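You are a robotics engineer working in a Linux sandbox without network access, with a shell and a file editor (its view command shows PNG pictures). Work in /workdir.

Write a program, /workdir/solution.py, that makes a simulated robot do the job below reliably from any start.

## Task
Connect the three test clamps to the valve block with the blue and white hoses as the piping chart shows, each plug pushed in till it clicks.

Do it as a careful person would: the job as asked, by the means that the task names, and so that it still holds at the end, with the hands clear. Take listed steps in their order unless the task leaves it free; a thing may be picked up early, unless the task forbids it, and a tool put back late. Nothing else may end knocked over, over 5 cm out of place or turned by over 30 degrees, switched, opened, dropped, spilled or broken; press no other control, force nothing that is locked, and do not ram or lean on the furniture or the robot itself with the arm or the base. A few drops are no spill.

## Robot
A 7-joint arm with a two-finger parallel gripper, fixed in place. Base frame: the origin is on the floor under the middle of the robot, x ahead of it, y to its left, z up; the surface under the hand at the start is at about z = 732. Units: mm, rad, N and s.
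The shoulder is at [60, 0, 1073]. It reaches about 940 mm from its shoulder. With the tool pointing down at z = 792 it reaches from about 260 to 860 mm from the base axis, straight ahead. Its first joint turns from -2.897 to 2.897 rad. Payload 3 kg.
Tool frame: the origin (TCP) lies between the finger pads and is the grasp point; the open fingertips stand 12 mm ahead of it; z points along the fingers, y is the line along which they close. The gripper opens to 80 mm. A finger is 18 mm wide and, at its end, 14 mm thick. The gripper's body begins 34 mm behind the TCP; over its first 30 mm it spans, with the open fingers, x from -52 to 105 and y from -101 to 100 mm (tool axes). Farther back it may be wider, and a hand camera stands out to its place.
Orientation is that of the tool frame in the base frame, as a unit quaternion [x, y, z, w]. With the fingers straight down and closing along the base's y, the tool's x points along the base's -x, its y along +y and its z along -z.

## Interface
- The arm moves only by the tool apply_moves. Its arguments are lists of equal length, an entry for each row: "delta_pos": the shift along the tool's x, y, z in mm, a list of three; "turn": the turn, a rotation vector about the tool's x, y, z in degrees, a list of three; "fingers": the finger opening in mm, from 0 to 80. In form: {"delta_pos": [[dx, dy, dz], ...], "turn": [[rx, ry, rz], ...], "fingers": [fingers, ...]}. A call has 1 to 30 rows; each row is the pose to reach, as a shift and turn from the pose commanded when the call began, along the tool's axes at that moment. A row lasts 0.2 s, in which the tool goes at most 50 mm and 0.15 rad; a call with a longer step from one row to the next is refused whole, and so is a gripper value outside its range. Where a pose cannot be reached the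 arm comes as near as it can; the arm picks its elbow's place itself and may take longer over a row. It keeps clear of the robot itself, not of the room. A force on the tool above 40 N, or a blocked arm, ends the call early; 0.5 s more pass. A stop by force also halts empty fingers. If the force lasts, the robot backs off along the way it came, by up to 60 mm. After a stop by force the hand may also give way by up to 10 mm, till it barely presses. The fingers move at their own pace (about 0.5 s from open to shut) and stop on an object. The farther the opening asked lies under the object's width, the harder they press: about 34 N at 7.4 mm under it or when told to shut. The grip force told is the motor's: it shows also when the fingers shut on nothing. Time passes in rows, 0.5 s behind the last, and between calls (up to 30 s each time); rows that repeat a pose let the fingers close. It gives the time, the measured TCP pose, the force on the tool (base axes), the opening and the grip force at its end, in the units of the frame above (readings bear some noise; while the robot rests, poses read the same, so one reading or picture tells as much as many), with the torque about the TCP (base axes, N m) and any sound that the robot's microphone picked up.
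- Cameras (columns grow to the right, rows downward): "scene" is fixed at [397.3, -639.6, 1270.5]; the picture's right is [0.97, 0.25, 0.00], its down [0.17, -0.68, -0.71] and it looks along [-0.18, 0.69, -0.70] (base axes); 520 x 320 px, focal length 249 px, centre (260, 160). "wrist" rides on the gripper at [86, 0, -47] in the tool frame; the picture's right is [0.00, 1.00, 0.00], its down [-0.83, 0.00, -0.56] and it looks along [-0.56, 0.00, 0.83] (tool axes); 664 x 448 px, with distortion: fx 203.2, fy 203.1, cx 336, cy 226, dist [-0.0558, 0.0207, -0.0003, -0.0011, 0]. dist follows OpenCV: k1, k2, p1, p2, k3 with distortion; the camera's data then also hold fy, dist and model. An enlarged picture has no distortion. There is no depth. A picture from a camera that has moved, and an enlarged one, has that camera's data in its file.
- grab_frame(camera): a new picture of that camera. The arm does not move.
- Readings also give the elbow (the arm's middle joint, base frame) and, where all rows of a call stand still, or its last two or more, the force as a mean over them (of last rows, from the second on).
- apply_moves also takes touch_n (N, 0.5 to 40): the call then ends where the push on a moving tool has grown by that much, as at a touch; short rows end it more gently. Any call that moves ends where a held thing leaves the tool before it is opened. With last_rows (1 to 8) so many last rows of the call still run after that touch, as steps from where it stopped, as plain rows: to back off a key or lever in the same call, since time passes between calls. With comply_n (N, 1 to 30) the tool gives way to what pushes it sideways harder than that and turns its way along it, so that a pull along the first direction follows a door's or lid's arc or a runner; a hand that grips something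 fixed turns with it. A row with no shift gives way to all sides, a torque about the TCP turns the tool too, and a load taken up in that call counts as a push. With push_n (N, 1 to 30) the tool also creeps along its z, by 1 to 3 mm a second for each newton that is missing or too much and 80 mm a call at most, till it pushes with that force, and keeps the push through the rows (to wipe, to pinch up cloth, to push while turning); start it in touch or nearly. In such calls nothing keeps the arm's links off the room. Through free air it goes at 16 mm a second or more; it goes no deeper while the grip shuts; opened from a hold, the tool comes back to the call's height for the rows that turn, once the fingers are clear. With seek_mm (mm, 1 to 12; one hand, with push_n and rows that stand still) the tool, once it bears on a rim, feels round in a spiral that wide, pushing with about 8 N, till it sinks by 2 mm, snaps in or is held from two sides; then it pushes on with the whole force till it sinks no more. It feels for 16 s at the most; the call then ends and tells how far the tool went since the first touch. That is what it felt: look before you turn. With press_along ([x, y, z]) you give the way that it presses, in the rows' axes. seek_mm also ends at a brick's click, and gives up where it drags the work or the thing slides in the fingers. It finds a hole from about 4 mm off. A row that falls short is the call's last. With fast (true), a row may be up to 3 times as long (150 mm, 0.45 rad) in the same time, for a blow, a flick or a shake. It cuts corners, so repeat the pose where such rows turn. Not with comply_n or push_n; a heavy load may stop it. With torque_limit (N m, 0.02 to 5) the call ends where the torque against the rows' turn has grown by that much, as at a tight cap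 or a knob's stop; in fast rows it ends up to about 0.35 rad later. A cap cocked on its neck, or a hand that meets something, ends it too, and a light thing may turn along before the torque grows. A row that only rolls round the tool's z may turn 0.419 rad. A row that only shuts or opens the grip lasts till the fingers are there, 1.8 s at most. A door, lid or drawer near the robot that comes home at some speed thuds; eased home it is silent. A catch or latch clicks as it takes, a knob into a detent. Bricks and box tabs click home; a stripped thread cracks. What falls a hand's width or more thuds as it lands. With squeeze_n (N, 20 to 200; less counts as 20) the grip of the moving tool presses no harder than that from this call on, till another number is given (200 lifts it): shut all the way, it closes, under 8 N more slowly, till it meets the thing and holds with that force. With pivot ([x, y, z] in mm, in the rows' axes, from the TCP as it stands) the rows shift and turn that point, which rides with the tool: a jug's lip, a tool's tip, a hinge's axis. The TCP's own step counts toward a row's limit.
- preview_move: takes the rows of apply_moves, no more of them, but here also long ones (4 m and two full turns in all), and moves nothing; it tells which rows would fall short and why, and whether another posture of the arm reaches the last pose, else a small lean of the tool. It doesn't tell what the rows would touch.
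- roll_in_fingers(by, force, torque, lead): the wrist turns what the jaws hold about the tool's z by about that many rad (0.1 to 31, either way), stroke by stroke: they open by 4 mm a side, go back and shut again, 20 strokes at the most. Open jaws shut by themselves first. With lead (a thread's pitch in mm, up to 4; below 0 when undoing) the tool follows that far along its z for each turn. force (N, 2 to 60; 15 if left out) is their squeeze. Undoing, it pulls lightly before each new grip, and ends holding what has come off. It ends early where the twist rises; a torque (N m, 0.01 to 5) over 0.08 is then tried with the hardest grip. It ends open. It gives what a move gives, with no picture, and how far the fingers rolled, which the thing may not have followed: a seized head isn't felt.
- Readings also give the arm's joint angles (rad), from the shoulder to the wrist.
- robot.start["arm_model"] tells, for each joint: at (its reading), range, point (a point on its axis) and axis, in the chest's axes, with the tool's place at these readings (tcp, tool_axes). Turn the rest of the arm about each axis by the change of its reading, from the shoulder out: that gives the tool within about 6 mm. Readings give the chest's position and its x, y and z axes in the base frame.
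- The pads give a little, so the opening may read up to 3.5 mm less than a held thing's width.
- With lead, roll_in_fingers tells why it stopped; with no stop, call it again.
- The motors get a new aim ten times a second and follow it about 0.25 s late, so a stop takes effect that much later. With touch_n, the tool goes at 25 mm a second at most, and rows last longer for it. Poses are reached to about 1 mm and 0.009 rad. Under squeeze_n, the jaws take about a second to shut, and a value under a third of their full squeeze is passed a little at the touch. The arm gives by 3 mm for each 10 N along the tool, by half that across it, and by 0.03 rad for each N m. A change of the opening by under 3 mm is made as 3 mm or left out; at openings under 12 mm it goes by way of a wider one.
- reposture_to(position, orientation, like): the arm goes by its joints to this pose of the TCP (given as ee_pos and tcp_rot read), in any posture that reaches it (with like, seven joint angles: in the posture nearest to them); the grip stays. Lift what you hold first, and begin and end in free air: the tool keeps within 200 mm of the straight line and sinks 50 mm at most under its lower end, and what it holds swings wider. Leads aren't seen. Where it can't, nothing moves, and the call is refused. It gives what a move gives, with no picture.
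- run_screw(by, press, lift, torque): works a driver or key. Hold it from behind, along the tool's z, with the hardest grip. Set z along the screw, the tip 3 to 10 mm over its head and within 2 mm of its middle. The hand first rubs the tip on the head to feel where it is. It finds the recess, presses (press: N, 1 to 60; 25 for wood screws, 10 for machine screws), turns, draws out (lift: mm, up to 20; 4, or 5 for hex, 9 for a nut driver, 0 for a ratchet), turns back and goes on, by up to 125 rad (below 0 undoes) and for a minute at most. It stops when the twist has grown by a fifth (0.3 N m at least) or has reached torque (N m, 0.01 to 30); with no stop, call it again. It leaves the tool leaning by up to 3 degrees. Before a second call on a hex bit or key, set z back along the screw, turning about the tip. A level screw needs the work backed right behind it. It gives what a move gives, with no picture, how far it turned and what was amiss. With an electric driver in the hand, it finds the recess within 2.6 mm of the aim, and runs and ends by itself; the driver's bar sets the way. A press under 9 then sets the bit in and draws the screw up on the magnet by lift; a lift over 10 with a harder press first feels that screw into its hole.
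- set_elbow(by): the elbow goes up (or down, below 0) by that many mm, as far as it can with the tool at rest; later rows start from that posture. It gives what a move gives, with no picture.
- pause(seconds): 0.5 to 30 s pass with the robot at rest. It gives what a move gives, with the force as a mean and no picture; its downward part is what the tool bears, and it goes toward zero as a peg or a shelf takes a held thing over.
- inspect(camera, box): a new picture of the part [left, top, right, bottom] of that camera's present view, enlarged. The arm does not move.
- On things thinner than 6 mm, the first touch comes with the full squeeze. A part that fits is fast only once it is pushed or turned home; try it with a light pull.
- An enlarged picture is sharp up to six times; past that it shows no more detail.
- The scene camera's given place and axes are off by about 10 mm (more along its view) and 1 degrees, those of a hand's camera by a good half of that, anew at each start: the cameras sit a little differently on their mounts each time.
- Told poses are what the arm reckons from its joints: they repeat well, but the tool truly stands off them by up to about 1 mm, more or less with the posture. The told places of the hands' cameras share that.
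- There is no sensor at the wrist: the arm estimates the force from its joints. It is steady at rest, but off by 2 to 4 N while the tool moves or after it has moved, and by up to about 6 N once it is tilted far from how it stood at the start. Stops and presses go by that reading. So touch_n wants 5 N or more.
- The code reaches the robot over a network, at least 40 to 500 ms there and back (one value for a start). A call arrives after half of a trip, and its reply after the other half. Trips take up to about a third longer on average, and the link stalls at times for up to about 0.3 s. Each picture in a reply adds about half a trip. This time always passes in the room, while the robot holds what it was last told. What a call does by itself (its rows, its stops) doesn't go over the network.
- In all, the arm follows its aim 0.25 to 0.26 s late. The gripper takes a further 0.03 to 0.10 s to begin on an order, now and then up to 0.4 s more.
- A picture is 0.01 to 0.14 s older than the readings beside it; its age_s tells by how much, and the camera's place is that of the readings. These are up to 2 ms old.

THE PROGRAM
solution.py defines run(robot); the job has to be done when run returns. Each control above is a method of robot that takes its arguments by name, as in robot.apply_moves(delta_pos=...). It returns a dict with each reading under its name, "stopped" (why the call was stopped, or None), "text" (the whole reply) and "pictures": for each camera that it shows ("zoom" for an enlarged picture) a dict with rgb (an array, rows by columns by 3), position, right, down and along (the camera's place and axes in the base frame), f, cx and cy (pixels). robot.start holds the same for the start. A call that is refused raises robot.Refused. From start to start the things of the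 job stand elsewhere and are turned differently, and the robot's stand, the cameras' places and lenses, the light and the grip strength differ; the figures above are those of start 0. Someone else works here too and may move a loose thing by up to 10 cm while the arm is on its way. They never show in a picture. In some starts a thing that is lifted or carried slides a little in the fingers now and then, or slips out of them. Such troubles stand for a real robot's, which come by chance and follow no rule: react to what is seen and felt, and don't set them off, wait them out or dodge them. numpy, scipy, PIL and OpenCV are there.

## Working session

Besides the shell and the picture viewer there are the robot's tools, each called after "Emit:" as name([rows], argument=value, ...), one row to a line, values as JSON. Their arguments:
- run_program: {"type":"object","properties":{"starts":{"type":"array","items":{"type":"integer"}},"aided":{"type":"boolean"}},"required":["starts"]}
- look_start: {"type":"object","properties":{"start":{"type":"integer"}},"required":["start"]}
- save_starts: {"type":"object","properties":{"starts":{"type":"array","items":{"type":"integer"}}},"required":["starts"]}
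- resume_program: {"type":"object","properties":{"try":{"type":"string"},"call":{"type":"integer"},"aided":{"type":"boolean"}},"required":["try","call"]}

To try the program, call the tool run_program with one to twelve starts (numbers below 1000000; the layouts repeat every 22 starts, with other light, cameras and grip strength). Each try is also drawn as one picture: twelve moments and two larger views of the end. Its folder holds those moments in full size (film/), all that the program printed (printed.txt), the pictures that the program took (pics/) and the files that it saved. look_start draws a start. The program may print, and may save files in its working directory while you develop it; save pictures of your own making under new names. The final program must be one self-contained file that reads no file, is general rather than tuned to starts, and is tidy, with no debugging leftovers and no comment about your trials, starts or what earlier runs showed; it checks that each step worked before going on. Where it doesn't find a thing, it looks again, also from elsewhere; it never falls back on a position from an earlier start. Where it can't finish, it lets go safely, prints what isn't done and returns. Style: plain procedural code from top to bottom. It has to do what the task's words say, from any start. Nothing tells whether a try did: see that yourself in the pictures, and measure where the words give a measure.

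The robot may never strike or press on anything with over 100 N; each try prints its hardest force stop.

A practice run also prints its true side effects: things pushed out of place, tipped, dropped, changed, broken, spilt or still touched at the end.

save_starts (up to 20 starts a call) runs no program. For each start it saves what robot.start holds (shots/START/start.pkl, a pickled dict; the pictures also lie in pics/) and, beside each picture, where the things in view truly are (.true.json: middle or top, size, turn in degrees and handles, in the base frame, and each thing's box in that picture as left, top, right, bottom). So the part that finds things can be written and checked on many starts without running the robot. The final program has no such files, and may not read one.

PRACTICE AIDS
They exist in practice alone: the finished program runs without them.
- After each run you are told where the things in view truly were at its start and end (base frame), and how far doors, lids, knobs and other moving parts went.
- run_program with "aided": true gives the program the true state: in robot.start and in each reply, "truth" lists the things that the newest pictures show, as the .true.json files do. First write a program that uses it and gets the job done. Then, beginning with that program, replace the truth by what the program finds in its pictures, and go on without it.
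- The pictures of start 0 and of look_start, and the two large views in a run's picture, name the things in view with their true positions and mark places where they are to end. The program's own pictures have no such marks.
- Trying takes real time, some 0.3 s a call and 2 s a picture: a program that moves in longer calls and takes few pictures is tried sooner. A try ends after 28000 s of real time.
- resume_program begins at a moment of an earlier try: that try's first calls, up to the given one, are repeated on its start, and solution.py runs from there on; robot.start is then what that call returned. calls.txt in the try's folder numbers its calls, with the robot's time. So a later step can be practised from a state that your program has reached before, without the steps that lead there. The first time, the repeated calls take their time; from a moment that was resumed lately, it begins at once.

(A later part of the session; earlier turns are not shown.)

```bash
cd /workdir && cat src/e_arm.py src/f_plan.py
```

```text
# ---------------------------------------------------------------- the arm and what it must keep clear of

def learn_arm(start):
    model, chest = start["arm_model"], np.array(start["chest position"])
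    axes = unit(model["axis"])
    world.arm = SimpleNamespace(
        at=np.array(model["at"]), low=np.array(model["range"])[:, 0], high=np.array(model["range"])[:, 1],
        points=np.array(model["point"]) + chest, axes=axes, cross=np.array([np.cross(np.eye(3), a) for a in axes]),
        tcp=np.array(model["tcp"]) + chest, tool=Rotation.from_matrix(np.array(model["tool_axes"]).T).as_matrix())


def forward(joints):
    """For many postures: the tool's place and axes, and each joint's place and axis."""
    arm = world.arm
    turn, shift = np.tile(np.eye(3), (len(joints), 1, 1)), np.zeros((len(joints), 3))
    points, axes = [], []
    for j in range(7):
        points.append(turn @ arm.points[j] + shift)
        axes.append(turn @ arm.axes[j])
        angle = (joints[:, j] - arm.at[j])[:, None, None]
        turn = turn @ (np.eye(3) + np.sin(angle) * arm.cross[j] + (1 - np.cos(angle)) * (arm.cross[j] @ arm.cross[j]))
        shift = points[-1] - turn @ arm.points[j]
    return turn @ arm.tcp + shift, turn @ arm.tool, np.stack(points, 1), np.stack(axes, 1)


def track(joints, position, axes, rounds):
    """Follows tool poses by the least joint motion, as the robot does. Also gives the miss, in radians or 300 mm."""
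    for _ in range(rounds):
        tcp, tool, points, joint_axes = forward(joints)
        miss = np.c_[(position - tcp) / 300, Rotation.from_matrix(axes @ tool.swapaxes(1, 2)).as_rotvec()]
        slope = np.concatenate([np.cross(joint_axes, tcp[:, None] - points) / 300, joint_axes], 2)
        change = (slope @ np.linalg.solve(slope.swapaxes(1, 2) @ slope + 1e-3 * np.eye(6), miss[..., None]))[..., 0]
        change *= np.minimum(1, 0.4 / np.abs(change).max(1, keepdims=True).clip(1e-9))
        joints = np.clip(joints + change, world.arm.low, world.arm.high)
    return joints, np.linalg.norm(miss, axis=1)


def hand_points(opening):
    """Points on the outside of the hand, in the tool's axes."""
    across = np.linspace(-101, 101, 15)
    return np.vstack([
        corners((-20, 0, 20), across, (-35,)), corners((-30, 30), across, (-60, -100)),
        corners((-52, -38), (-16, 0, 16), (-47, -65, -82)),
        [(x, y, z) for x, z in ((97, -51), (111, -71), (78, -66), (55, -80)) for y in (-13, 0, 13)],
        corners((-9, 9), np.outer((-1, 1), opening / 2 + np.array([0, 14])).ravel(), (12, -6)),
        corners((-10, 10), (-opening / 2 - 24, opening / 2 + 24), (-28,))])


def plate_boxes():
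    boxes = [((-165, -187, 0), (112, 187, 10)), ((39, -154, 0), (100, 154, 40)), ((87, -140, 0), (101, 140, 53))]
    boxes += [((-156, y - 44, 0), (-45, y + 44, 51)) for y in (-CLAMP_PITCH, 0, CLAMP_PITCH)]
    boxes += [(port * (1, 1, 0) - (9, 9, 0), port + (9, 9, 33 * (name in world.plugged))) for name, port in PORTS.items()]
    return np.array(boxes, float)


def room_at(points):
    """How far points are from the test plate and from the chart."""
    boxes, local = plate_boxes().astype(np.float32), seen_from(world.plate, points).astype(np.float32)
    room = np.full(local.shape[:-1], np.inf, np.float32)
    for low, high in boxes:
        beyond = np.maximum(low - local, local - high)
        room = np.minimum(room, np.linalg.norm(np.maximum(beyond, 0), axis=-1) + np.minimum(beyond.max(-1), 0))
    x, y, z = np.moveaxis(seen_from(world.chart, points), -1, 0)
    over_face, top = z * np.cos(CHART_SLOPE) - x * np.sin(CHART_SLOPE), on_chart(CHART_SIZE[0], 0.0)
    return np.minimum(room, np.max([over_face, np.abs(y) - CHART_SIZE[1] / 2, z - top[2], x - top[0] - 60], 0) - 5)


def hand_room(poses, opening):
    """For many poses: how far the hand and the wrist's lower end stay from the test plate and the chart."""
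    poses = np.asarray(poses, float)
    axes = axes_of(poses).swapaxes(1, 2)
    hand = poses[:, None, :3] + hand_points(opening) @ axes
    wrist = poses[:, None, :3] + corners((0,), (0,), (-135, -165, -195, -225)) @ axes
    return np.minimum(room_at(hand).min(1), room_at(wrist).min(1) - 50)


def arm_room(joints):
    points = forward(joints)[2]
    links = points[:, None, 4] + np.linspace(0, 1, 6)[:, None] * (points[:, 3] - points[:, 4])[:, None]
    return np.minimum(room_at(links), links[..., 2] - world.plate[2]).min(1) - 70


def rehearse(ways, joints):
    """Plays ways through on the arm model: the postures along each, and its worst miss."""
    rows = [steps_along(way, 45.0, 9.0) for way in ways]
    length = max(len(r) for r in rows)
    rows = np.array([np.r_[r, np.repeat(r[-1:], length - len(r), 0)] for r in rows])
    axes, postures, worst = axes_of(rows), [np.broadcast_to(joints, (len(ways), 7))], 0
    for k in range(length):
        posture, miss = track(postures[-1], rows[:, k, :3], axes[:, k], 3)
        postures.append(posture)
        worst = np.maximum(worst, miss)
    return rows, np.stack(postures, 1), worst


# ---------------------------------------------------------------- choosing ways

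def swings(start, *places, end):
    """Ways from a pose by some places to another: turning round either side, with yaw and pitch early or late."""
    path = np.array([start[:3], *places, end[:3]])
    marks = np.cumsum(np.r_[0, np.linalg.norm(np.diff(path, axis=0), axis=1) + 1])
    shares = np.union1d(marks / marks[-1], np.linspace(0, 1, 7))
    track_of_tcp = [np.interp(shares, marks / marks[-1], column) for column in path.T]
    short = wrap(end[3] - start[3])
    return [list(np.column_stack(track_of_tcp + [start[3] + np.interp(shares, turning, (0, swing)),
                                                 np.interp(shares, tilting, (start[4], end[4])), start[5] * (1 - shares)]))
            for swing in (short, short - np.copysign(360, short)) if abs(swing) < 330
            for turning in ((0, 1), (0, 1 / 2), (1 / 3, 1))
            for tilting in ((0, 1), (0, 1 / 3), (1 / 3, 2 / 3), (2 / 3, 1))]


def best_way(ways, opening, extra=0.0):
    """The way that the arm follows most easily and clear of everything, or None."""
    if not ways:
        return None
    rows, postures, miss = rehearse([[now.pose, *way] for way in ways], now.joints)
    margin = np.minimum(postures - world.arm.low, world.arm.high - postures).min(2)
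    steps = np.abs(np.diff(postures, axis=1)).max(2)
    costs = extra + steps.sum(1) + 20 * ramp(steps.max(1), 0.4, 1.0) + 8 * ramp(margin[:, -1], 0.3, 0) + 4 * ramp(margin.min(1), 0.2, 0)
    costs += 10 * ramp(np.abs(postures[..., 2]).max(1), 0.8, 1.6)
    for k in np.argsort(costs):
        if miss[k] > 0.025 or postures[k, :, 3].min() < min(0.55, now.joints[3] - 0.05):
            continue
        room = hand_room(rows[k], opening)
        if room[2:].min() > min(2.0, room[0] - 1) and room[-1] > 2 and arm_room(postures[k]).min() > 0:
            log("way", k, "of", len(ways), "cost %.1f" % costs[k], "step %.2f" % steps[k].max(), "margin %.2f" % margin[k].min(), "ends", postures[k, -1])  #DBG
            return ways[k]
    log("no way", "miss", miss.min(), [(round(hand_room(rows[k], opening).min()), round(arm_room(postures[k]).min()), postures[k, :, 3].min().round(2)) for k in np.flatnonzero(miss < 0.025)[:5]])  #DBG
    return None


def over(place, height):
    return np.r_[place[:2], world.plate[2] + height]


def in_reach(place):
    """A place to pass through, drawn in towards the robot where the arm would be stretched."""
    limit = np.interp(place[2] - world.plate[2], (150, 280, 450, 600), (800, 740, 670, 560))
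    return np.r_[place[:2] * min(1.0, limit / np.linalg.norm(place[:2])), place[2]]


def ways_to(pose, height=270.0):
    """Ways that rise, swing over at a height above the table and sink to a pose."""
    start, end = (np.r_[p[:2], max(p[2], world.plate[2] + min(height, 110.0)), p[3:]] for p in (now.pose, pose))
    tops = [p[:3] if p[2] > world.plate[2] + height - 5 else in_reach(over(p, height)) for p in (start, end)]
    return [way + [pose] for way in swings(start, *tops, end=end)]


def look_down_from(x, y, height):
    """Brings the camera over a spot of the plate's frame, or as near to that as the arm reaches, with the elbow up."""
    spot = placed(world.plate, (x, y, height))
    back = max(0.0, np.linalg.norm(spot[:2]) - 600)
    pose = viewing_pose(spot - back * heading(azimuth(spot)), world.plate[3] + 180, 22 - back / 8)
    way = best_way(ways_to(pose), now.opening)
    if way and not go(*way, rest=1):
        raise Trouble("the hand was held up on its way")
    if not way or abs(now.joints[2]) > 0.45:
        upright = np.r_[np.radians(azimuth(pose)), 0.3, 0, 1.5, 0, 1.5, np.radians(azimuth(pose) - world.plate[3])]
        note(now.robot.reposture_to(position=pose[:3].tolist(), orientation=Rotation.from_matrix(axes_of(pose)).as_quat().tolist(),
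                                    like=track(upright[None], pose[:3], axes_of(pose), 12)[0][0].tolist()))
        now.pose = pose_of(now.position, now.axes)
        log("elbow", now.reply["clock"], now.joints, now.position - pose[:3], now.reply["stopped"])  #DBG


def rise(height):
    """Lifts the hand out from among the hoses. Where one has caught on it, tips that part down so that it slides off."""
    free = now.force
    for _ in range(6):
        if now.position[2] > world.plate[2] + height - 5 or go(np.r_[over(now.pose, height), now.pose[3:]], step=10.0, touch_n=10):
            return
        go(shifted(now.pose, 5 * UP), rest=2)
        pull = now.force - free
        log("HOOKED", pull, now.reply["ft_torque"], np.cross(pull, now.reply["ft_torque"]) * 1000 / (pull @ pull))  #DBG
        if pull[2] < -3:
            lever = 1000 * np.cross(pull, now.reply["ft_torque"]) / (pull @ pull)
            lever = (lever - pull * lever[2] / pull[2]) * (1, 1, 0)
            outward = unit(lever if np.linalg.norm(lever) > 35 else now.axes[:, 2] * (1, 1, 0))
            tip = Rotation.from_rotvec(40 * np.cross(UP, outward), degrees=True).as_matrix()
            lever = min(np.linalg.norm(lever), 100.0) * outward
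            go(shifted(now.pose, -15 * UP))
            go(pose_of(now.position + lever - tip @ lever, tip @ now.axes), turn=4.0, touch_n=12)
    raise Trouble("the hand is caught in a hose")


def grip_pose(plug):
    return np.r_[back_from_tip(plug, GRIP_BACK) + GRIP_ABOVE * UP, plug.yaw, TILT, 0.0]


def plugging_pose(port, yaw, depth):
    """The pose in which the held plug stands upright with its tip at a depth in a port."""
    pose = np.array([0, 0, 0, yaw, TILT - 90.0, 0])
    pose[:3] = placed(world.plate, PORTS[port]) - depth * UP - axes_of(pose) @ now.tip
    return pose


def plugging_yaws(port, away_from=None):
    """Yaws from which the hand has room at a port, each with a cost."""
    sides = np.arange(170.0, 331.0, 5.0)
    room = hand_room([plugging_pose(port, world.plate[3] + side, NOSE + 1) for side in sides], OPEN)
    costs = 8 * ramp(room, 8, 2) + np.abs(sides - 255) / 20
    if away_from is not None:
        costs += 4 * ramp(np.abs(wrap(world.plate[3] + sides - away_from)), 80, 20)
    chosen = []
    for k in np.argsort(costs):
        if room[k] > 2 and len(chosen) < 4 and all(abs(sides[k] - sides[other]) > 12 for other in chosen):
            chosen.append(k)
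    log("yaws", port, np.array([(sides[k], room[k], costs[k]) for k in chosen]).round(1).tolist())  #DBG
    return [(world.plate[3] + sides[k], costs[k]) for k in chosen]
```

```bash
cd /workdir && cat src/g_job.py
```

```text
# ---------------------------------------------------------------- looking round

def begin(robot):
    now.robot, now.opening, now.heard, now.tip = robot, OPEN, "", None
    note(robot.start)
    now.pose = pose_of(now.position, now.axes)
    lens = camera_of(robot.start["pictures"]["wrist"])
    lens.told_place, lens.told_axes = (lens.told_place - now.position) @ now.axes, now.axes.T @ lens.told_axes
    world.lens, world.mount, world.plugged, world.shunned, world.maps = lens, np.zeros(6), set(), [], {}
    learn_arm(robot.start)


def view_from(place, yaw, pitch):
    return viewing_pose(placed(world.plate, place), world.plate[3] + yaw, pitch)


def find_plate():
    for side in (25.0, 0.0, 50.0, -25.0, 75.0, -50.0):
        go(viewing_pose(440 * heading(side) + 1200 * UP, side + 180, 22), rest=1)
        world.plate = frame_from_labels(take_picture(), TABLE_GUESS, CLAMP_LABEL, CLAMP_PITCH)
        if world.plate is None:
            continue
        sightings = []
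        for stand in (((30, 0, 360), 180, 50), ((-20, -90, 330), 260, 15), ((-120, 0, 330), 180, 8), ((-20, 90, 330), 100, 15)):
            go(view_from(*stand), rest=2)
            view = take_picture(placed(world.plate, corners((-90, 90), (-160, 160), (55,))))
            found = ports_in(view, 16)
            if len(found) > 3:
                sightings.append((view, found))
                misfit = adjust(sightings)
        if len(sightings) > 2 and misfit < 1.0:
            return
    raise Trouble("the test plate was not found")


def read_chart():
    for stand in (((-20, 0, 380), 180, -25), ((0, 80, 420), 180, -15), ((0, -80, 420), 180, -15)):
        go(view_from(*stand), rest=2)
        view = take_picture(placed(world.plate, np.r_[corners((120,), (-300, 300), (0,)), corners((400,), (-330, 330), (270,))]))
        world.chart = frame_from_labels(view, world.plate[2], on_chart(*CHART_LABEL), CHART_PITCH)
        lines = None if world.chart is None else lines_on_chart(view)
        if lines:
            return lines
    raise Trouble("the chart could not be read")


def survey(side, attempt):
    """Maps the table on one side of the plate (1 is left) and finds the plugs on it with their hoses."""
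    x, y = ((30, 270), (90, 330), (-30, 200))[attempt % 3]
    look_down_from(x, side * y, 480)
    view = take_picture(placed(world.plate, corners((-220, 340), (side * 50, side * 660), (0,))))
    warmth = np.log((view.rgb[..., 0] + 6.0) / (view.rgb[..., 2] + 6.0))
    world.table_warmth = np.median(warmth[(warmth > 0.2) & (warmth < 0.9)])
    maps = world.maps[side] = colour_maps(view, placed(world.plate, (60, side * 350, PLUG_RADIUS)), (820, 820), 1.0)
    plugs = [plug for plug in plugs_in(maps) if room_at(back_from_tip(plug, HEXAGON) + 20 * UP) > 15]
    for plug in plugs:
        plug.line, plug.mate = trace_hose(maps, plug, plugs)
    maps.side, maps.plugs = side, [plug for plug in plugs if len(plug.line) > 12]
    for plug in maps.plugs:
        plug.covered = first_cover(maps, plug)
    for p in maps.plugs: log("  plug", p.colour, seen_from(world.plate, p.tip), "yaw %.0f score %.1f len %d" % (wrap(p.yaw - world.plate[3]), p.score, 5 * len(p.line)), p.mate is not None, p.covered)  #DBG
    return maps


def side_of(place):
    return 1 if seen_from(world.plate, place)[1] > 0 else -1


# ---------------------------------------------------------------- taking a plug

def clutter(maps, pose):
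    """How much of the ground under the open fingers is taken up by other things."""
    spots = corners(np.linspace(-6, 12, 5), np.outer((-1, 1), OPEN / 2 + np.array([0, 4, 9, 14])).ravel(), (0,))
    return value_at(maps, "thing", placed(pose[:4], spots)).mean()


def choose_plug(maps, plugs):
    """The plug that is easiest to take, with the way to just before it; or None."""
    rated = []
    for plug in plugs:
        pose = grip_pose(plug)
        room = hand_room([pose, shifted(pose, 25 * UP)], OPEN).min()
        failures = sum(np.linalg.norm(plug.tip - spot) < 20 for spot in world.shunned)
        log("  rate", seen_from(world.plate, plug.tip), "room %.1f clutter %.2f" % (room, clutter(maps, pose)), failures)  #DBG
        if room > 5 and failures < 2:
            doubts = failures + (plug.mate is None) + ramp(room, 15, 5) + 3 * ramp(plug.covered, 600, 0)
            rated.append((10 * clutter(maps, pose) + doubts - plug.score / 2, plug))
    for _, plug in sorted(rated, key=lambda pair: pair[0]):
        pose = grip_pose(plug)
        way = best_way([way + [pose] for way in ways_to(shifted(pose, 55 * UP - 20 * heading(plug.yaw)))], OPEN)
        if way:
            return plug, way[:-1]
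    return None


def take_plug(plug, way):
    world.shunned.append(plug.tip)
    if not go(*way, rest=1):
        raise Trouble("the hand met something on its way to a plug")
    middle = back_from_tip(plug, 28.0)
    maps = colour_maps(take_picture(middle + corners((-50, 50), (-50, 50), (0,))), middle, (110, 110), 3.0)
    near = [p for p in plugs_in(maps) if np.linalg.norm(p.tip - plug.tip) < 12 and abs(wrap(p.yaw - plug.yaw)) < 20]
    if not near or near[0].colour != plug.colour:
        raise Trouble("the plug is not where it was seen")
    log("close", near[0].tip - plug.tip, near[0].yaw - plug.yaw, near[0].score)  #DBG
    plug = fit_plug(maps, near[0].tip, near[0].yaw, ((0.6, 2.0), (0.2, 0.7)))
    pose = grip_pose(plug)
    go(shifted(pose, 20 * UP))
    go(pose, step=7.0, touch_n=12)
    if now.position[2] > pose[2] + 9:
        raise Trouble("the fingers met something beside the plug")
    set_fingers(0.0)
    if now.width < 12:
        raise Trouble("the fingers did not close on a plug")
    high = now.position[2] - pose[2]
    now.tip = np.array([GRIP_BACK, 0, -GRIP_ABOVE - high]) @ PLUG_AXES
    log("took high %.1f width %.1f" % (high, now.width))  #DBG
    if not go(shifted(now.pose, 55 * UP), step=20.0):
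        raise Trouble("the plug slipped out")
    if high > 4.5 or now.width > 18.5:
        raise Trouble("the plug was taken badly")
    check_held_plug(0.0)
    world.shunned.pop()


def check_held_plug(trust):
    """Measures the held plug's tip, its distance from the camera with the given trust, and makes sure that it sits well."""
    view = take_picture(now.position + (now.tip + corners((-22, 18), (-24, 24), (-22, 18))) @ now.axes.T)
    tip, clearness = tip_in(view, now.tip)
    out, aside, nearer = PLUG_AXES @ tip
    log("held %.1f %.1f %.1f (%.1f) clear %.2f width %.1f" % (out, aside, nearer, PLUG_AXES[2] @ now.tip, clearness, now.width))  #DBG
    if clearness < 0.4 or not GRIP_BACK - 5 < out < GRIP_BACK + (9 if trust else 5) or abs(nearer + GRIP_ABOVE) > 11:
        raise Trouble("the plug does not sit well in the fingers")
    now.tip = np.array([out, aside, trust * nearer + (1 - trust) * PLUG_AXES[2] @ now.tip]) @ PLUG_AXES


def clear_spot(near, anchor):
    """A grip pose near a place, where a plug would lie on bare table with room for the hand, within its hose's reach."""
    maps = world.maps[side_of(near if anchor is None else placed(world.plate, PORTS[anchor]))]
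    maps.busy = cv2.blur(np.maximum(maps.thing, ~maps.shown), (70, 70))
    spots = placed(world.plate, corners(np.arange(-110, 181, 15), maps.side * np.arange(260, 521, 15), (PLUG_RADIUS + GRIP_ABOVE,)))
    out = spots - placed(world.plate, (-250, 0, 0) if anchor is None else PORTS[anchor])
    poses = np.column_stack([spots, azimuth(out), np.tile((TILT, 0), (len(spots), 1))])
    costs = 4 * value_at(maps, "busy", spots) + np.linalg.norm(spots - near, axis=1) / 500 + 3 * ramp(hand_room(poses, OPEN), 25, 5)
    if anchor is not None:
        costs += 3 * ramp(np.abs(np.linalg.norm(out[:, :2], axis=1) - 245), 25, 60)
    log("spot", seen_from(world.plate, spots[costs.argmin()]), costs.min())  #DBG
    return poses[costs.argmin()]


def move_aside(maps, plugs, anchor):
    """Pinches a plug that cannot be taken, or else its hose, from above and sets it down where there is room, if it can."""
    poses, costs, plug_yaws = [], [], []
    for plug in plugs:
        line = np.r_[back_from_tip(plug, np.array([27.0, 32.0, 37.0])), plug.line[:8 if anchor else None]]
        for k in [1, *range(6, len(line) - 4, 3)]:
            along = azimuth(line[k - 1] - line[k + 1])
            for skew in (0, -20, 20, -40, 40):
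                for about in (0, 180):
                    poses.append(np.r_[over(line[k], 15.0 if k == 1 else 13.0), along + skew + about, 0, 0])
                    failures = sum(np.linalg.norm(line[k] - spot) < 12 for spot in world.shunned)
                    costs.append(6 * clutter(maps, poses[-1]) + (k > 1) + k / 20 + abs(skew) / 30 + 3 * failures)
                    plug_yaws.append(along)
    costs += 20 * ramp(hand_room(poses, OPEN + 10), 5, 2)
    spot = clear_spot(placed(world.plate, (40, maps.side * 350, 0)), anchor)
    for k in np.argsort(costs)[:10]:
        goal = np.r_[spot[:2], poses[k][2] + 3, poses[k][3] + wrap(spot[3] - plug_yaws[k]), 0, 0]
        carry = [shifted(poses[k], 70 * UP), shifted(goal, 70 * UP), goal]
        way = best_way([way + [poses[k], *carry] for way in ways_to(shifted(poses[k], 25 * UP))], OPEN + 10)
        if way:
            break
    else:
        return False
    log("aside", seen_from(world.plate, poses[k][:3]), poses[k][3] - world.plate[3], costs[k], "to", seen_from(world.plate, goal[:3]))  #DBG
    world.shunned.append(over(poses[k], PLUG_RADIUS))
    now.opening = OPEN + 10
    go(*way[:-4], rest=1)
    go(poses[k], step=7.0, touch_n=8)
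    set_fingers(0.0)
    if now.width < 2 or not go(*carry, step=25.0, rest=1):
        raise Trouble("the hose could not be moved aside")
    set_fingers(OPEN)
    return go(shifted(now.pose, 60 * UP))


def fitting_plugs(maps, colour, anchor):
    """The plugs of loose hoses of a colour, or the free plug of the hose that hangs from the anchor port."""
    plugs = [plug for plug in maps.plugs if plug.colour == colour]
    if anchor is None:
        return plugs
    port = placed(world.plate, PORTS[anchor])
    ends = [plug for plug in plugs if plug.mate is None and np.linalg.norm(plug.tip - port) < HOSE_LENGTH + COLLAR]
    return sorted(ends, key=lambda plug: np.linalg.norm(plug.line - port, axis=1).min())[:1]


def fetch(colour, side, anchor):
    """Takes up a plug, looked for on the given side first and if possible from under no other hose; returns it as it lay."""
    for attempt in range(4):
        for source in (side, -side):
            maps = survey(source, attempt)
            plugs = [plug for plug in fitting_plugs(maps, colour, anchor) if plug.covered > 140 or anchor or attempt > 1]
            choice = choose_plug(maps, plugs)
            if choice:
                take_plug(*choice)
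                return choice[0]
            if plugs and move_aside(maps, plugs, anchor):
                break
    raise Trouble("no " + colour + " plug was found that can be taken")


def let_go(anchor):
    """Sets down a plug that is still in the fingers, and lifts the open hand clear."""
    note(now.robot.pause(seconds=0.5))
    if now.tip is not None and now.width > 3:
        pose = clear_spot(now.position, anchor)
        near = np.linalg.norm(pose[:3] - now.position) < 160 and now.pose[4] > 0
        if not near:
            rise(200.0)
        way = best_way(ways_to(shifted(pose, 15 * UP), 70.0 if near else 230.0), now.width)
        if way and go(*way, step=25.0):
            go(shifted(pose, 2 * UP), step=7.0, touch_n=8)
    now.tip = None
    set_fingers(OPEN)
    rise(90.0 if room_at(over(now.position, 30.0)) > 60 else 265.0)


# ---------------------------------------------------------------- carrying and plugging in

def trailing_heading(port, taken):
    """The way in which a hose is best trailed from a port, so that its free plug lies clear on the table."""
    side = side_of(placed(world.plate, PORTS[port]))
    angles = world.plate[3] + (np.arange(65.0, 116.0, 5.0) if side > 0 else np.arange(-105.0, -44.0, 5.0))
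    others = [np.r_[p.line, [p.tip]] for p in world.maps[side].plugs if p is not taken and p is not taken.mate]
    others = np.vstack(others + [np.full((1, 3), 1e4)])
    start = over(placed(world.plate, PORTS[port]), PLUG_RADIUS)
    costs = []
    for angle in angles:
        plugs = [SimpleNamespace(tip=start + reach * heading(angle), yaw=angle + side * bend) for reach in (275, 305) for bend in (0, 30)]
        gaps = [np.linalg.norm(others - back_from_tip(plug, GRIP_BACK), axis=1).min() for plug in plugs]
        rooms = hand_room([grip_pose(plug) for plug in plugs], OPEN)
        near_edge = ramp(seen_from(world.plate, plugs[-1].tip)[0], -100, -180)
        costs.append(np.mean(ramp(np.array(gaps), 55, 15) + 1.5 * ramp(rooms, 25, 0)) + near_edge + abs(angle - angles.mean()) / 150)
    log("landing", angles[np.argmin(costs)] - world.plate[3], np.array(costs))  #DBG
    return angles[np.argmin(costs)]


def carry_first(port, trail):
    """Lifts a hose by the held plug, lays its other end on the table and brings the plug high over a port."""
    ways, costs = [], []
    for yaw, cost in plugging_yaws(port, trail):
        goal = plugging_pose(port, yaw, NOSE)
        laying = [np.r_[in_reach(over(goal[:3] + out * heading(trail), height)), goal[3:]]
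                  for out, height in ((280, 420), (280, 330), (130, 240), (0, 200))]
        places = [in_reach(over(now.pose, 420.0))]
        if side_of(now.position) != side_of(laying[0][:3]):
            places.append(in_reach(placed(world.plate, (-30, 0, 590))))
        found = [way + laying[1:] + [goal] for way in swings(now.pose, *places, end=laying[0])]
        ways, costs = ways + found, costs + [cost] * len(found)
    way = best_way(ways, now.width, np.array(costs))
    if not way:
        raise Trouble("there is no way to port " + port)
    if not (go(*way[:-4], step=35.0, rest=2) and go(*way[-4:-1], step=25.0)):
        raise Trouble("the plug was held up or lost on its way")


def carry_second(port, anchor):
    """Brings the held plug high over a port while its hose hangs from the anchor port."""
    ways, costs = [], []
    start = placed(world.plate, PORTS[anchor])
    high = over(start + 170 * heading(azimuth(now.position - start)), 250.0)
    for yaw, cost in plugging_yaws(port):
        goal = plugging_pose(port, yaw, NOSE)
        found = [way + [goal] for way in swings(now.pose, high, end=np.r_[over(goal, 235.0), goal[3:]])]
        ways, costs = ways + found, costs + [cost] * len(found)
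    way = best_way(ways, now.width, np.array(costs))
    if not way:
        raise Trouble("there is no way to port " + port)
    if not go(*way[:-1], step=30.0):
        raise Trouble("the plug was held up or lost on its way")


def depth_in(port):
    return (placed(world.plate, PORTS[port]) - now.position - now.axes @ now.tip)[2]


def feel_for_hole(reach):
    reply = note(now.robot.apply_moves(delta_pos=[[0, 0, 0]] * 2, turn=[[0, 0, 0]] * 2, fingers=[0.0] * 2,
                                       push_n=12, press_along=(-UP @ now.axes).tolist(), seek_mm=reach))
    log("seek", reply["clock"], now.position - now.pose[:3], now.force, reply["text"].replace("\n", " | ").split("z of")[-1][:330])  #DBG
    now.pose = pose_of(now.position, now.axes)


def push_home(port, yaw, free):
    """Pushes ever harder, easing the plug sideways to where nothing binds it, till it clicks; tells whether it did."""
    centre = now.position[:2]
    for push in (7.5, 9.0, 10.5, 11.5, 12.0):
        pose = np.r_[centre, plugging_pose(port, yaw, 8.0 + push)[2:]]
        wiggle = [shifted(pose, 1.5 * heading(a)) for a in (0.0, 90.0, 180.0, 270.0)] if push > 8 else []
        go(pose, *wiggle, pose, step=4.0, rest=2)
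        log("depth %.1f" % depth_in(port), (now.force - free).round(), now.heard)  #DBG
        if "snap" in now.heard or "click" in now.heard:
            go(np.r_[centre, plugging_pose(port, yaw, depth_in(port) + 6.0)[2:]])
            return True
        centre = centre + np.clip((now.force - free)[:2] / 3.5, -2, 2)
    return False


def plug_in(port):
    yaw = now.pose[3]
    for reach in (4.0, 6.0, 8.0):
        check_held_plug(0.7)
        now.heard = ""
        if not go(plugging_pose(port, yaw, -25.0), plugging_pose(port, yaw, -15.0), plugging_pose(port, yaw, -6.0), step=25.0, rest=2):
            raise Trouble("the plug was held up or lost over port " + port)
        free = now.force
        go(plugging_pose(port, yaw, 6.0), step=4.0, touch_n=7)
        log("depth %.1f" % depth_in(port))  #DBG
        if -5.0 < depth_in(port) < 4.0:
            feel_for_hole(reach)
            log("depth %.1f" % depth_in(port), "moved", (now.position - plugging_pose(port, yaw, 7.0)[:3]) @ np.c_[heading(yaw), heading(yaw + 90)])  #DBG
        if depth_in(port) > 3.5 and push_home(port, yaw, free):
            break
        go(np.r_[now.position, now.pose[3:]])
        rise(170.0)
    else:
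        raise Trouble("the plug did not click into port " + port)
    world.plugged.add(port)
    now.tip = None
    go(np.r_[now.position, now.pose[3:]])
    set_fingers(OPEN)
    go(shifted(now.pose, 8 * heading(yaw) + 15 * UP), step=10.0, rest=1)  #DBG
    take_picture(placed(world.plate, PORTS[port] + corners((-30, 30), (-30, 30), (-15, 45))))  #DBG
    go(shifted(now.pose, 30 * UP), step=15.0, rest=2)
    rise(265.0)


def connect(first, second, colour):
    """Plugs a hose into two ports; tells whether that worked."""
    side = side_of(placed(world.plate, PORTS[first]))
    for _ in range(8):
        try:
            if first not in world.plugged:
                plug = fetch(colour, side, None)
                carry_first(first, trailing_heading(first, plug))
                plug_in(first)
            if second not in world.plugged:
                fetch(colour, side, first)
                carry_second(second, first)
                plug_in(second)
            return True
        except Trouble as trouble:
            print(first, "to", second + ":", trouble)
            log("TROUBLE", trouble)  #DBG
            let_go(first if first in world.plugged else None)
    return False


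def run(robot):
    begin(robot)
    find_plate()
    for valve, clamp, colour in read_chart():
        first, second = sorted((valve, clamp), key=lambda port: -abs(PORTS[port][1]))
        log("=====", first, second, colour)  #DBG
        if not connect(first, second, colour):
            print("not done")
            break
    look_down_from(0, 0, 430)  #DBG
    take_picture(placed(world.plate, corners((-200, 200), (-250, 250), (60,))))  #DBG
```

```bash
cd /workdir && cat src/c_plate.py src/d_chart.py src/d_hose.py src/d_tip.py; cat dev/dbg.py dev/resume.py mk.sh
```

```text
# ---------------------------------------------------------------- the test plate

def yellow(rgb):
    red, green, blue = np.moveaxis(rgb, -1, 0)
    return (red > 50) & (green > 0.65 * red) & (green < 1.1 * red) & (blue < 0.52 * green)


def frame_from_labels(view, table, middle, pitch):
    """The frame of a thing that faces the robot with three yellow labels in a row, or None.

    middle is the place of the middle label in that frame, and pitch the step from one label to the next."""
    flat, places = top_view(view, np.r_[view.told_place[:2], table + middle[2]], 0.0, (1400, 1400), 0.7)
    patches = cv2.morphologyEx(yellow(flat).astype(np.uint8), cv2.MORPH_CLOSE, np.ones((7, 7)))
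    labels = [centre for centre, area, _ in blobs(patches, places, 0.7) if 120 < area < 2500]
    best, frame = 14.0, None
    for trio in combinations(labels, 3):
        for k in range(3):
            left, centre, right = np.roll(trio, k, 0)
            misfit = abs(np.linalg.norm(left - right) / 2 - pitch) + np.linalg.norm(left + right - 2 * centre)
            if misfit < best:
                yaw = azimuth(left - right) - 90
                yaw = wrap(yaw if heading(yaw) @ centre > 0 else yaw + 180)
                best, frame = misfit, np.r_[placed(np.r_[np.mean(trio, 0), yaw], -np.array(middle)), yaw]
    return frame


def hole_scores(grey, scale):
    """How much each pixel looks like the middle of a port: a dark disc, lighter all round."""
    grey = np.log(grey + 20)
    disc = cv2.getStructuringElement(cv2.MORPH_ELLIPSE, (int(4.5 * scale) | 1,) * 2).astype(np.float32)
    inside = cv2.filter2D(grey, -1, disc / disc.sum())
    smooth = cv2.GaussianBlur(grey, (0, 0), 0.4 * scale)
    rim = [ndimage.shift(smooth, 4.7 * scale * heading(a)[:2], order=1, mode="nearest") for a in range(0, 360, 30)]
    return np.clip(np.sort(rim, 0)[:6].mean(0) - inside, 0, 0.8)


def hole_middle(view, guess):
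    """The middle of the dark disc round a guess, from a circle through its edge; None if it is not clear."""
    radii, rays = np.arange(1.5, 6.01, 0.1), heading(np.arange(0, 360, 10.0))
    for _ in range(2):
        grey = np.log(sample(view, guess + rays[:, None] * radii[None, :, None]).mean(-1) + 20)
        rise = ndimage.gaussian_filter1d(grey, 3, axis=1, order=1) * (np.abs(radii - 3.8) < 1.4)
        edge = radii[rise.argmax(1)]
        design = np.c_[rays[:, :2], np.ones(len(rays))]
        fit = least_squares(lambda c: design @ c - edge, [0, 0, 3.8], loss="soft_l1", f_scale=0.15)
        guess = guess + np.r_[fit.x[:2], 0]
    return guess if np.median(np.abs(fit.fun)) < 0.2 and abs(fit.x[2] - 3.8) < 0.5 else None


def ports_in(view, reach):
    """Pixel of each port that a picture shows, looked for within reach of where it is expected."""
    scale, found = 3.0, {}
    for row in (VALVE_PORTS, CLAMP_PORTS):
        layout = np.array(list(row.values()))
        middle = placed(world.plate, layout.mean(0))
        flat, places = top_view(view, middle, world.plate[3], (2 * reach + 40, 2 * reach + 330), scale)
        score = hole_scores(flat.mean(-1), scale)
        wide = cv2.dilate(score, np.ones((7, 7)))
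        shifts = np.mgrid[-reach:reach + 1, -reach:reach + 1].reshape(2, -1).T
        best = 0.0, None
        for slant in np.linspace(-0.04, 0.04, 9):
            for stretch in np.linspace(0.96, 1.04, 9):
                offsets = shifts[:, None] + layout[:, 1:2] * [slant, stretch]
                cells = np.round(offsets * scale + (np.array(score.shape) - 1) / 2).astype(int)
                totals = wide[cells[..., 0], cells[..., 1]].sum(1)
                if totals.max() > best[0]:
                    best = totals.max(), cells[totals.argmax()]
        if best[0] < 1.0:
            continue
        for name, (i, j) in zip(row, best[1]):
            near = np.s_[i - 6:i + 7, j - 6:j + 7]
            peak = np.unravel_index(score[near].argmax(), score[near].shape)
            hole = hole_middle(view, places[near][peak]) if score[near][peak] > 0.15 else None
            if hole is not None:
                found[name] = project(view, hole)
    return found


def adjust(sightings):
    """Fits the plate's frame and the camera's seat on its mount to all ports seen so far."""
    def misfit(x):
        pixels = [(project(view, placed(x[:4], [PORTS[name] for name in found]), x[4:]) - list(found.values())).ravel()
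                  for view, found in sightings]
        return np.concatenate(pixels + [x[4:7] / 20, x[7:] / 0.04])

    fit = least_squares(misfit, np.r_[world.plate, world.mount], loss="soft_l1", f_scale=0.7,
                        x_scale=[1] * 7 + [0.004] * 3)
    world.plate, world.mount = fit.x[:4], fit.x[4:]
    log("adjust", [len(f) for v, f in sightings], world.plate, world.mount[:3], np.degrees(world.mount[3:]), "rms", np.sqrt(np.mean(fit.fun ** 2)))  #DBG
    return np.median(np.abs(fit.fun))


# ---------------------------------------------------------------- the chart

def on_chart(up, left):
    up, left = np.broadcast_arrays(up, left)
    return np.stack([up * np.cos(CHART_SLOPE), left, 3 + up * np.sin(CHART_SLOPE)], -1)


def lines_on_chart(view):
    """(valve port, clamp port, colour) of each line that the chart's drawing shows, or None if it is unclear."""
    up, left = np.mgrid[0:CHART_SIZE[0], -CHART_SIZE[1] / 2:CHART_SIZE[1] / 2]
    sheet = sample(view, placed(world.chart, on_chart(up, left)))
    paper = np.median(sheet[120:180, 130:390], axis=(0, 1))
    inks = {"blue": sheet[..., 2] / paper[2] > 1.8 * sheet[..., 0] / paper[0], "white": sheet[..., 2] > 1.08 * paper[2]}
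    along = np.linspace(CHART_LINE[-1], CHART_LINE[0], 60)
    lines = [[np.interp(along, CHART_LINE[::-1], (low, low, high, high)) for low in CHART_CLAMP_Y] for high in CHART_VALVE_Y]
    columns = np.round(np.array(lines) + CHART_SIZE[1] / 2).astype(int)
    inked = np.array([ndimage.binary_dilation(ink, iterations=3)[along.astype(int), columns].mean(-1) for ink in inks.values()])
    pairs = list(zip(*linear_sum_assignment(-inked.max(0))))
    log("chart", [round(inked[:, i, j].max(), 2) for i, j in pairs], np.sort(inked.max(0).ravel())[-7].round(2))  #DBG
    if min(inked[:, i, j].max() for i, j in pairs) < 0.75:
        return None
    return [(list(VALVE_PORTS)[i], list(CLAMP_PORTS)[j], list(inks)[inked[:, i, j].argmax()]) for i, j in pairs]


def hidden_by_chart(eye, places):
    eye, places = seen_from(world.chart, eye), seen_from(world.chart, places)
    normal = np.array([-np.sin(CHART_SLOPE), 0, np.cos(CHART_SLOPE)])
    share = (eye @ normal) / ((eye - places) @ normal)
    hit = eye + share[..., None] * (places - eye)
    return (share > 0) & (share < 1) & (np.abs(hit[..., 1]) < CHART_SIZE[1] / 2 + 4) & (hit[..., 2] < on_chart(CHART_SIZE[0], 0.0)[2] + 4)


# ---------------------------------------------------------------- hoses and plugs

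def ramp(x, low, high):
    return np.clip((x - low) / (high - low), 0, 1)


def colour_maps(view, origin, size, scale):
    """A flat map at the height of a lying plug's axis: how brassy, blue, white and unlike the table each spot is."""
    flat, places = top_view(view, origin, 0.0, size, scale)
    shown = ndimage.binary_erosion(flat.sum(-1) > 0, iterations=2) & ~hidden_by_chart(view.told_place, places)
    warmth = np.log((flat[..., 0] + 6) / (flat[..., 2] + 6)) - world.table_warmth
    light = np.log(flat.mean(-1) + 6)
    wood = (shown & (np.abs(warmth) < 0.09)).astype(np.float32)
    around = [cv2.blur(m, (int(50 * scale),) * 2) for m in (light * wood, wood)]
    lighter = light - (around[0] + 1e-3 * np.median(light[shown])) / (around[1] + 1e-3)
    x, y, _ = np.moveaxis(seen_from(world.plate, places), -1, 0)
    off_plate = (np.abs(x + 26) > 140) | (np.abs(y) > 187)
    white = ramp(-warmth, 0.08, 0.2) * ramp(-warmth, 0.8, 0.55) * ramp(lighter, -0.1, 0.12) * (0.4 + 0.6 * off_plate)
    layers = dict(brass=ramp(warmth, 0.15, 0.55), blue=ramp(-warmth, 0.6, 1.2), white=white,
                  thing=ramp(np.abs(warmth), 0.07, 0.22))
    return SimpleNamespace(origin=places[0, 0], scale=scale, places=places, shown=shown, flat=flat,
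                           **{name: (layer * shown).astype(np.float32) for name, layer in layers.items()})


def value_at(maps, layer, points):
    cells = (np.asarray(points)[..., :2] - maps.origin[:2]) * maps.scale
    return ndimage.map_coordinates(getattr(maps, layer), np.moveaxis(cells, -1, 0), order=1)


def plug_scores(maps, tips, yaws):
    """How well a plug with its tip at each place, pointing each way, explains a map; also how blue its collar is."""
    def mean(layer, back, side):
        back, side = (v.ravel()[:, None] for v in np.meshgrid(back, side))
        spots = tips[:, None] - back * heading(yaws)[:, None] + side * heading(yaws + 90)[:, None]
        return value_at(maps, layer, spots).mean(1)

    nose, body = np.linspace(1, NOSE - 2, 6), np.linspace(NOSE + 2, BARREL - 1, 8)
    score = mean("brass", nose, (-2.2, 0, 2.2)) - 0.5 * mean("brass", nose, (-4.6, 4.6))
    score += 0.4 * (mean("brass", (0.8,), (-1.5, 0, 1.5)) - mean("brass", (-0.8, -2), (-1.5, 0, 1.5)))
    score += mean("thing", body, (-5, -2, 2, 5)) - mean("brass", body, (-3, 0, 3)) - 0.6 * mean("thing", body, (-10.5, 10.5))
    blue, white = ((mean(c, (BARREL + 1.5, BARREL + 3.5), (-4, 0, 4)) + mean(c, COLLAR + np.array([2, 5, 8]), (-1, 1))) / 2
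                   for c in ("blue", "white"))
    return score + np.maximum(blue, white), blue


def fit_plug(maps, tip, yaw, stages):
    """Shifts and turns a plug on ever finer grids till it fits a map best."""
    for reach, swing in stages:
        x, y, a = (v.ravel() for v in np.meshgrid(*[np.linspace(-1, 1, 7)] * 3))
        tips, yaws = tip + reach * np.c_[x, y, 0 * x], yaw + swing * a
        scores, blueness = plug_scores(maps, tips, yaws)
        best = scores.argmax()
        tip, yaw = tips[best], yaws[best]
    return SimpleNamespace(tip=tip, yaw=wrap(yaw), score=scores[best], colour="blue" if blueness[best] > 0.35 else "white")


def plugs_in(maps):
    found, yaws = [], np.arange(0, 360, 6.0)
    for centre, area, points in blobs(maps.brass > 0.25, maps.places, maps.scale):
        if 6 < area < 600:
            for spot in points[::max(1, len(points) // 6)] if area > 130 else [centre]:
                tips = spot + (NOSE / 2 - 0.5) * heading(yaws)
                best = plug_scores(maps, tips, yaws)[0].argmax()
                found.append(fit_plug(maps, tips[best], yaws[best], ((3, 9), (1, 3))))
    plugs = []
    for plug in sorted(found, key=lambda p: -p.score):
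        if plug.score > 1.6 and all(np.linalg.norm(plug.tip - other.tip) > 11 for other in plugs):
            plugs.append(plug)
    return plugs


def back_from_tip(plug, distance):
    return plug.tip - np.multiply.outer(distance, heading(plug.yaw))


def trace_hose(maps, plug, plugs):
    """Follows a hose from a plug by a beam search: its middle line, and the plug at its other end or None."""
    others = [other for other in plugs if other is not plug and other.colour == plug.colour]
    lines, yaws, scores = back_from_tip(plug, COLLAR)[None, None], np.array([plug.yaw + 180]), np.zeros(1)
    turns, step = np.array([0, -5, 5, -11, 11, -18, 18, -27, 27.0]), 5.0
    best = -np.inf, lines[0], None
    for count in range(1, int(HOSE_LENGTH / step) + 6):
        parents = np.repeat(np.arange(len(lines)), len(turns))
        turned = np.tile(turns, len(lines))
        yaws = yaws[parents] + turned
        spots, aside = lines[parents, -1] + step * heading(yaws), 5.5 * heading(yaws + 90)
        sides = value_at(maps, plug.colour, spots + aside) + value_at(maps, plug.colour, spots - aside)
        gain = value_at(maps, plug.colour, spots) - 0.25 * sides - 0.25 - (turned / 32) ** 2
        again = np.linalg.norm(lines[parents, :-6] - spots[:, None], axis=2).min(1, initial=99) < 3
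        scores = scores[parents] + gain - again
        order = np.argsort(-scores)
        cells = np.round(np.c_[spots[:, :2] / 2.5, yaws / 12][order])
        kept = order[np.sort(np.unique(cells, axis=0, return_index=True)[1])[:120]]
        lines, yaws, scores = np.concatenate([lines[parents[kept]], spots[kept, None]], 1), yaws[kept], scores[kept]
        if scores[0] > best[0]:
            best = scores[0], lines[0], None
        for other in others if count * step > HOSE_LENGTH - 80 else []:
            arrived = (np.linalg.norm(lines[:, -1] - back_from_tip(other, COLLAR), axis=1) < 5) & (np.abs(wrap(yaws - other.yaw)) < 40)
            if arrived.any() and scores[arrived].max() + 8 > best[0]:
                best = scores[arrived].max() + 8, lines[arrived][0], other
    return best[1:]


def first_cover(maps, plug):
    """How far from a plug's tip another hose first lies across it or its hose; infinite where none does."""
    own = np.r_[back_from_tip(plug, np.arange(0, COLLAR, 5.0)), plug.line]
    own = ndimage.zoom(own, (3, 1), order=1)
    first = np.inf
    for other in maps.plugs:
        if other is not plug and other is not plug.mate and other.mate is not plug:
            gaps = np.linalg.norm(own[:, None] - ndimage.zoom(other.line, (3, 1), order=1), axis=2).min(1)
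            stretches, count = ndimage.label(gaps < 4)
            for (k,) in ndimage.minimum_position(gaps, stretches, range(1, count + 1)) if count else []:
                if gaps[k] < 2.5 and (value_at(maps, "blue", own[k:k + 1])[0] > 0.4) == (other.colour == "blue"):
                    first = min(first, k * 5 / 3)
    return first


def tip_in(view, guess):
    """The held plug's tip in the tool's axes, from the outline of its brass nose, and how clear that outline is."""
    rgb = cv2.GaussianBlur(view.rgb.astype(np.float32), (0, 0), 1.0)
    brass = ramp(np.log((rgb[..., 0] + 8) / (rgb[..., 2] + 8)) - world.table_warmth, 0.1, 0.9)
    outline = [((-back, side * 3.08), (0, side)) for back in (2.5, 3.5, 4.5, 5.5, 8.5, 9.5, 10.5, 11.5) for side in (-1, 1)]
    outline += [((0, side), (1, 0)) for side in np.linspace(-1.8, 1.8, 8)]
    edge, normal = np.moveaxis(np.array(outline) @ PLUG_AXES[:2], 1, 0)

    def contrast(tips, gap):
        pixels = [project(view, now.position + (tips[:, None] + edge + way * gap * normal) @ now.axes.T) - 0.5 for way in (-1, 1)]
        inner, outer = (ndimage.map_coordinates(brass, [p[..., 1], p[..., 0]], order=1) for p in pixels)
        return (inner - outer).mean(1)

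    tip = guess
    for reach, counts, gap in (((16, 4, 0), (33, 9, 1), 1.2), ((1.5, 1, 12), (11, 9, 13), 0.5), ((0.4, 0.3, 2), (9, 7, 17), 0.3)):
        tips = tip + corners(*[np.linspace(-r, r, n) for r, n in zip(reach, counts)]) @ PLUG_AXES
        tip = tips[contrast(tips, gap).argmax()]
    return tip, contrast(tip[None], 0.8)[0]
import pickle, builtins, time, copy
np.set_printoptions(precision=2, suppress=True, linewidth=250)
_log = open('log.txt', 'w') if globals().get('OFFLINE') is None else None
_n = [0]
def log(*a):
    if _log: builtins.print(*a, file=_log, flush=True)
    elif globals().get('VERBOSE'): builtins.print(*a)
def keep(view):
    _n[0] += 1
    if _log:
        pickle.dump((vars(view), {k: v for k, v in vars(world).items() if k not in ('lens','maps')}, now.pose, now.position, now.axes, now.joints), open('v%03d.pkl' % _n[0], 'wb'))
        pickle.dump((now.tip, now.opening), open('n%03d.pkl' % _n[0], 'wb'))
        log('picture', _n[0])
    return view
"""resume.py run picture 'code' -> solution.py that takes up that run's state; prints the call number"""
import sys,pickle,base64,os,subprocess,re,zlib
run,n,code=sys.argv[1],int(sys.argv[2]),sys.argv[3]
v,w,pose,pos,axes,q=pickle.load(open(f'runs/{run}/v{n:03d}.pkl','rb')); w.pop('maps',None)
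f=f'runs/{run}/n{n:03d}.pkl'; tip,opening=pickle.load(open(f,'rb')) if os.path.exists(f) else (None,29.)
lens=pickle.load(open(f'runs/{run}/v001.pkl','rb')); lv=lens[0]; shape=lv.pop('rgb').shape
lv['told_place'],lv['told_axes']=(lv['told_place']-lens[3])@lens[4],lens[4].T@lv['told_axes']
blob=base64.b64encode(pickle.dumps((w,pose,tip,opening,lv,shape))).decode()
open('/tmp/tail.py','w').write(f'''
_run=run
def run(robot):
    import base64
    w,pose,tip,opening,lv,shape=pickle.loads(base64.b64decode("{blob}"))
    vars(world).update(w); world.lens=SimpleNamespace(rgb=np.zeros(shape),**lv); world.maps={{}}
    now.robot,now.opening,now.heard,now.tip,now.pose=robot,opening,"",tip,pose
    note(robot.pause(seconds=0.5)); now.pose=pose
'''+''.join('    '+l+'\n' for l in code.split('\n')))
subprocess.run(['./mk.sh','/tmp/tail.py'])
calls=[l for l in open(f'runs/{run}/calls.txt') if 'inspect' in l or 'grab_frame' in l]; print(calls[n-1])
#!/bin/bash
# dev build
cd /workdir; cat src/a_base.py dev/dbg.py $(ls src/*.py | tail -n +2) "$@" > solution.py; python3 -m py_compile solution.py
```

Emit:
resume_program(try="runs/018_start1", call=77)

```text
start 1: the program crashed; ended at 200 s after 12 calls; force stops 1, the hardest at 50 N; side effects: blue line is still touched; picture: runs/019_start1/film.png
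truly, at the start (base frame, mm): blue test hose middle [533.0, 273.0, 724.0]; blue hose plug middle [629.0, 323.0, 728.0], turned -152.0 degrees; blue hose plug middle [649.0, 286.0, 728.0], turned -153.0 degrees; blue test hose middle [666.0, 507.0, 724.0]; blue hose plug middle [779.0, 498.0, 728.0], turned 165.0 degrees; blue hose plug middle [768.0, 458.0, 728.0], turned 165.0 degrees; blue test hose middle [686.0, -237.0, 724.0]; blue hose plug middle [797.0, -261.0, 728.0], turned 157.0 degrees; blue hose plug middle [780.0, -300.0, 728.0], turned 157.0 degrees; white test hose middle [692.0, 374.0, 724.0]; white hose plug middle [805.0, 364.0, 728.0], turned 164.0 degrees; white hose plug middle [793.0, 323.0, 728.0], turned 164.0 degrees; white test hose middle [600.0, -161.0, 724.0]; white hose plug middle [717.0, -153.0, 728.0], turned 158.0 degrees; white hose plug middle [701.0, -192.0, 728.0], turned 156.0 degrees; white test hose middle [618.0, -323.0, 724.0]
truly, at the end (base frame, mm): blue test hose middle [616.0, 74.0, 880.0]; blue hose plug middle [671.0, 172.0, 784.0], turned -118.0 degrees; blue hose plug middle [539.0, 73.0, 795.0], turned -103.0 degrees; blue test hose middle [666.0, 507.0, 724.0]; blue hose plug middle [779.0, 498.0, 728.0], turned 165.0 degrees; blue hose plug middle [768.0, 458.0, 728.0], turned 165.0 degrees; white test hose middle [631.0, 244.0, 774.0]; white hose plug middle [691.0, 397.0, 728.0], turned 147.0 degrees; white hose plug middle [672.0, 126.0, 784.0], turned -110.0 degrees; white test hose middle [600.0, -161.0, 724.0]; piping chart middle [882.0, 22.0, 853.0], turned -87.0 degrees
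Traceback (most recent call last):
  File "solution.py", line 1088, in run
    look_down_from(0,0,430)
    ~~~~~~~~~~~~~~^^^^^^^^^
  File "solution.py", line 654, in look_down_from
    raise Trouble("the hand was held up on its way")
<run_path>.Trouble: the hand was held up on its way
```

```bash
cd /workdir && tail -15 solution.py | cut -c1-250; cat runs/019_start1/log.txt | cut -c1-260; ls runs/019_start1 runs/019_start1/film
```

```text
    look_down_from(0, 0, 430)  #DBG
    take_picture(placed(world.plate, corners((-200, 200), (-250, 250), (60,))))  #DBG

_run=run
def run(robot):
    import base64
    w,pose,tip,opening,lv,shape=pickle.loads(base64.b64decode("gASVdgkAAAAAAAAofZQojAVtb3VudJSMFm51bXB5Ll9jb3JlLm11bHRpYXJyYXmUjAxfcmVjb25zdHJ1Y3SUk5SMBW51bXB5lIwHbmRhcnJheZSTlEsAhZRDAWKUh5RSlChLAUsGhZRoBYwFZHR5cGWUk5SMAmY4lImIh5RSlChLA4wBPJROTk5K///
    vars(world).update(w); world.lens=SimpleNamespace(rgb=np.zeros(shape),**lv); world.maps={}
    now.robot,now.opening,now.heard,now.tip,now.pose=robot,opening,"",tip,pose
    note(robot.pause(seconds=0.5)); now.pose=pose
    go(shifted(now.pose, 20 * heading(now.pose[3]) + 35 * UP), step=20.0, rest=2)
    rise(265.)
    take_picture()
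    look_down_from(0,0,430)
    take_picture()
send 5 t 180.0 to [657.73  87.76 849.   249.93 -43.     0.  ] err [-0.13  0.84 -3.9 ] F [-0.87  4.41 -1.11] w 28.6 q [-0.9   0.81  0.97  2.18  0.36  0.28 -1.73]  
send 14 t 182.8 to [657.73  87.76 985.29 249.93 -43.     0.  ] err [  -3.23    7.64 -103.29] F [-1.9  5.1 -3.4] w 28.6 q [-0.97  0.74  1.06  2.22  0.4   0.29 -1.7 ] stopped in row 6: the force on the tool changed by as much as was asked; the commanded pose now
send 3 t 184.1 to [ 654.5    95.4   887.   -111.54  -44.38    0.37] err [-0.7  0.4 -0.6] F [-1.82  6.89 -5.96] w 28.6 q [-0.98  0.74  1.07  2.22  0.41  0.29 -1.7 ]  
HOOKED [-0.95  2.48 -4.85] [0.57, -0.32, -0.78] [-114.03 -114.65  -36.29]
send 1 t 185.0 to [ 654.5    95.4   872.   -111.54  -44.38    0.37] err [ 1.1 -2.2  2.1] F [-1.1  3.5 -1.2] w 28.6 q [-0.96  0.76  1.04  2.21  0.39  0.29 -1.71]  
send 11 t 188.5 to [ 640.96   74.95  938.38 -115.34  -82.8    11.39] err [0.84 2.25 1.32] F [ 1.2  9.3 -4.7] w 28.6 q [-1.45  1.47  1.37  2.33  0.35  0.25 -2.22]  
send 5 t 191.2 to [ 640.96   74.95  985.29 -115.34  -82.8    11.39] err [-0.56  7.75 -7.79] F [ 1.6  8.1 -3.9] w 28.6 q [-1.46  1.46  1.44  2.36  0.41  0.24 -2.19] stopped in row 5: the force on the tool changed by as much as was asked; the commanded pose now 
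send 3 t 192.5 to [ 640.4    82.7   982.5  -116.11  -85.87    9.67] err [ 0.1  1.2 -1.1] F [ 1.88  8.62 -5.39] w 28.6 q [-1.46  1.46  1.45  2.36  0.41  0.24 -2.18]  
HOOKED [ 2.75  4.21 -4.28] [0.95, -0.09, -0.35] [-42.63 -71.17 -97.4 ]
send 1 t 193.4 to [ 640.4    82.7   967.5  -116.11  -85.87    9.67] err [ 0.6 -2.   0.9] F [ 1.9  4.4 -1.7] w 28.6 q [-1.46  1.46  1.42  2.35  0.4   0.24 -2.2 ]  
send 11 t 196.8 to [ 628.53   60.91 1032.68 -123.79 -125.88   11.78] err [-0.53 -0.11 -1.78] F [-2.9  5.2 -9. ] w 28.6 q [-1.53  1.74  1.39  2.25  0.85  0.72 -2.78]  
picture 1
way 9 of 24 cost 17.7 step 0.24 margin -0.01 ends [-2.32 -0.66  2.08  1.41  0.49  1.76 -0.24]
send 30 t 199.6 to [ 660.68   49.02 1075.95 -180.07   21.15    0.  ] err [-32.48  26.98 -51.85] F [ 1.3  9.3 -8.7] w 28.6 q [-1.52  1.45  1.51  2.36  1.16  0.37 -2.8 ] stopped in row 7: the force on the tool passed its limit at 50 N (the readings are from afte
runs/019_start1:
calls.txt
film
film.png
log.txt
n001.pkl
pics
printed.txt
solution.py
v001.pkl

runs/019_start1/film:
00_0s.png
01_14s.png
02_37s.png
03_52s.png
04_68s.png
05_85s.png
06_107s.png
07_126s.png
08_144s.png
09_164s.png
10_183s.png
11_200s.png
```

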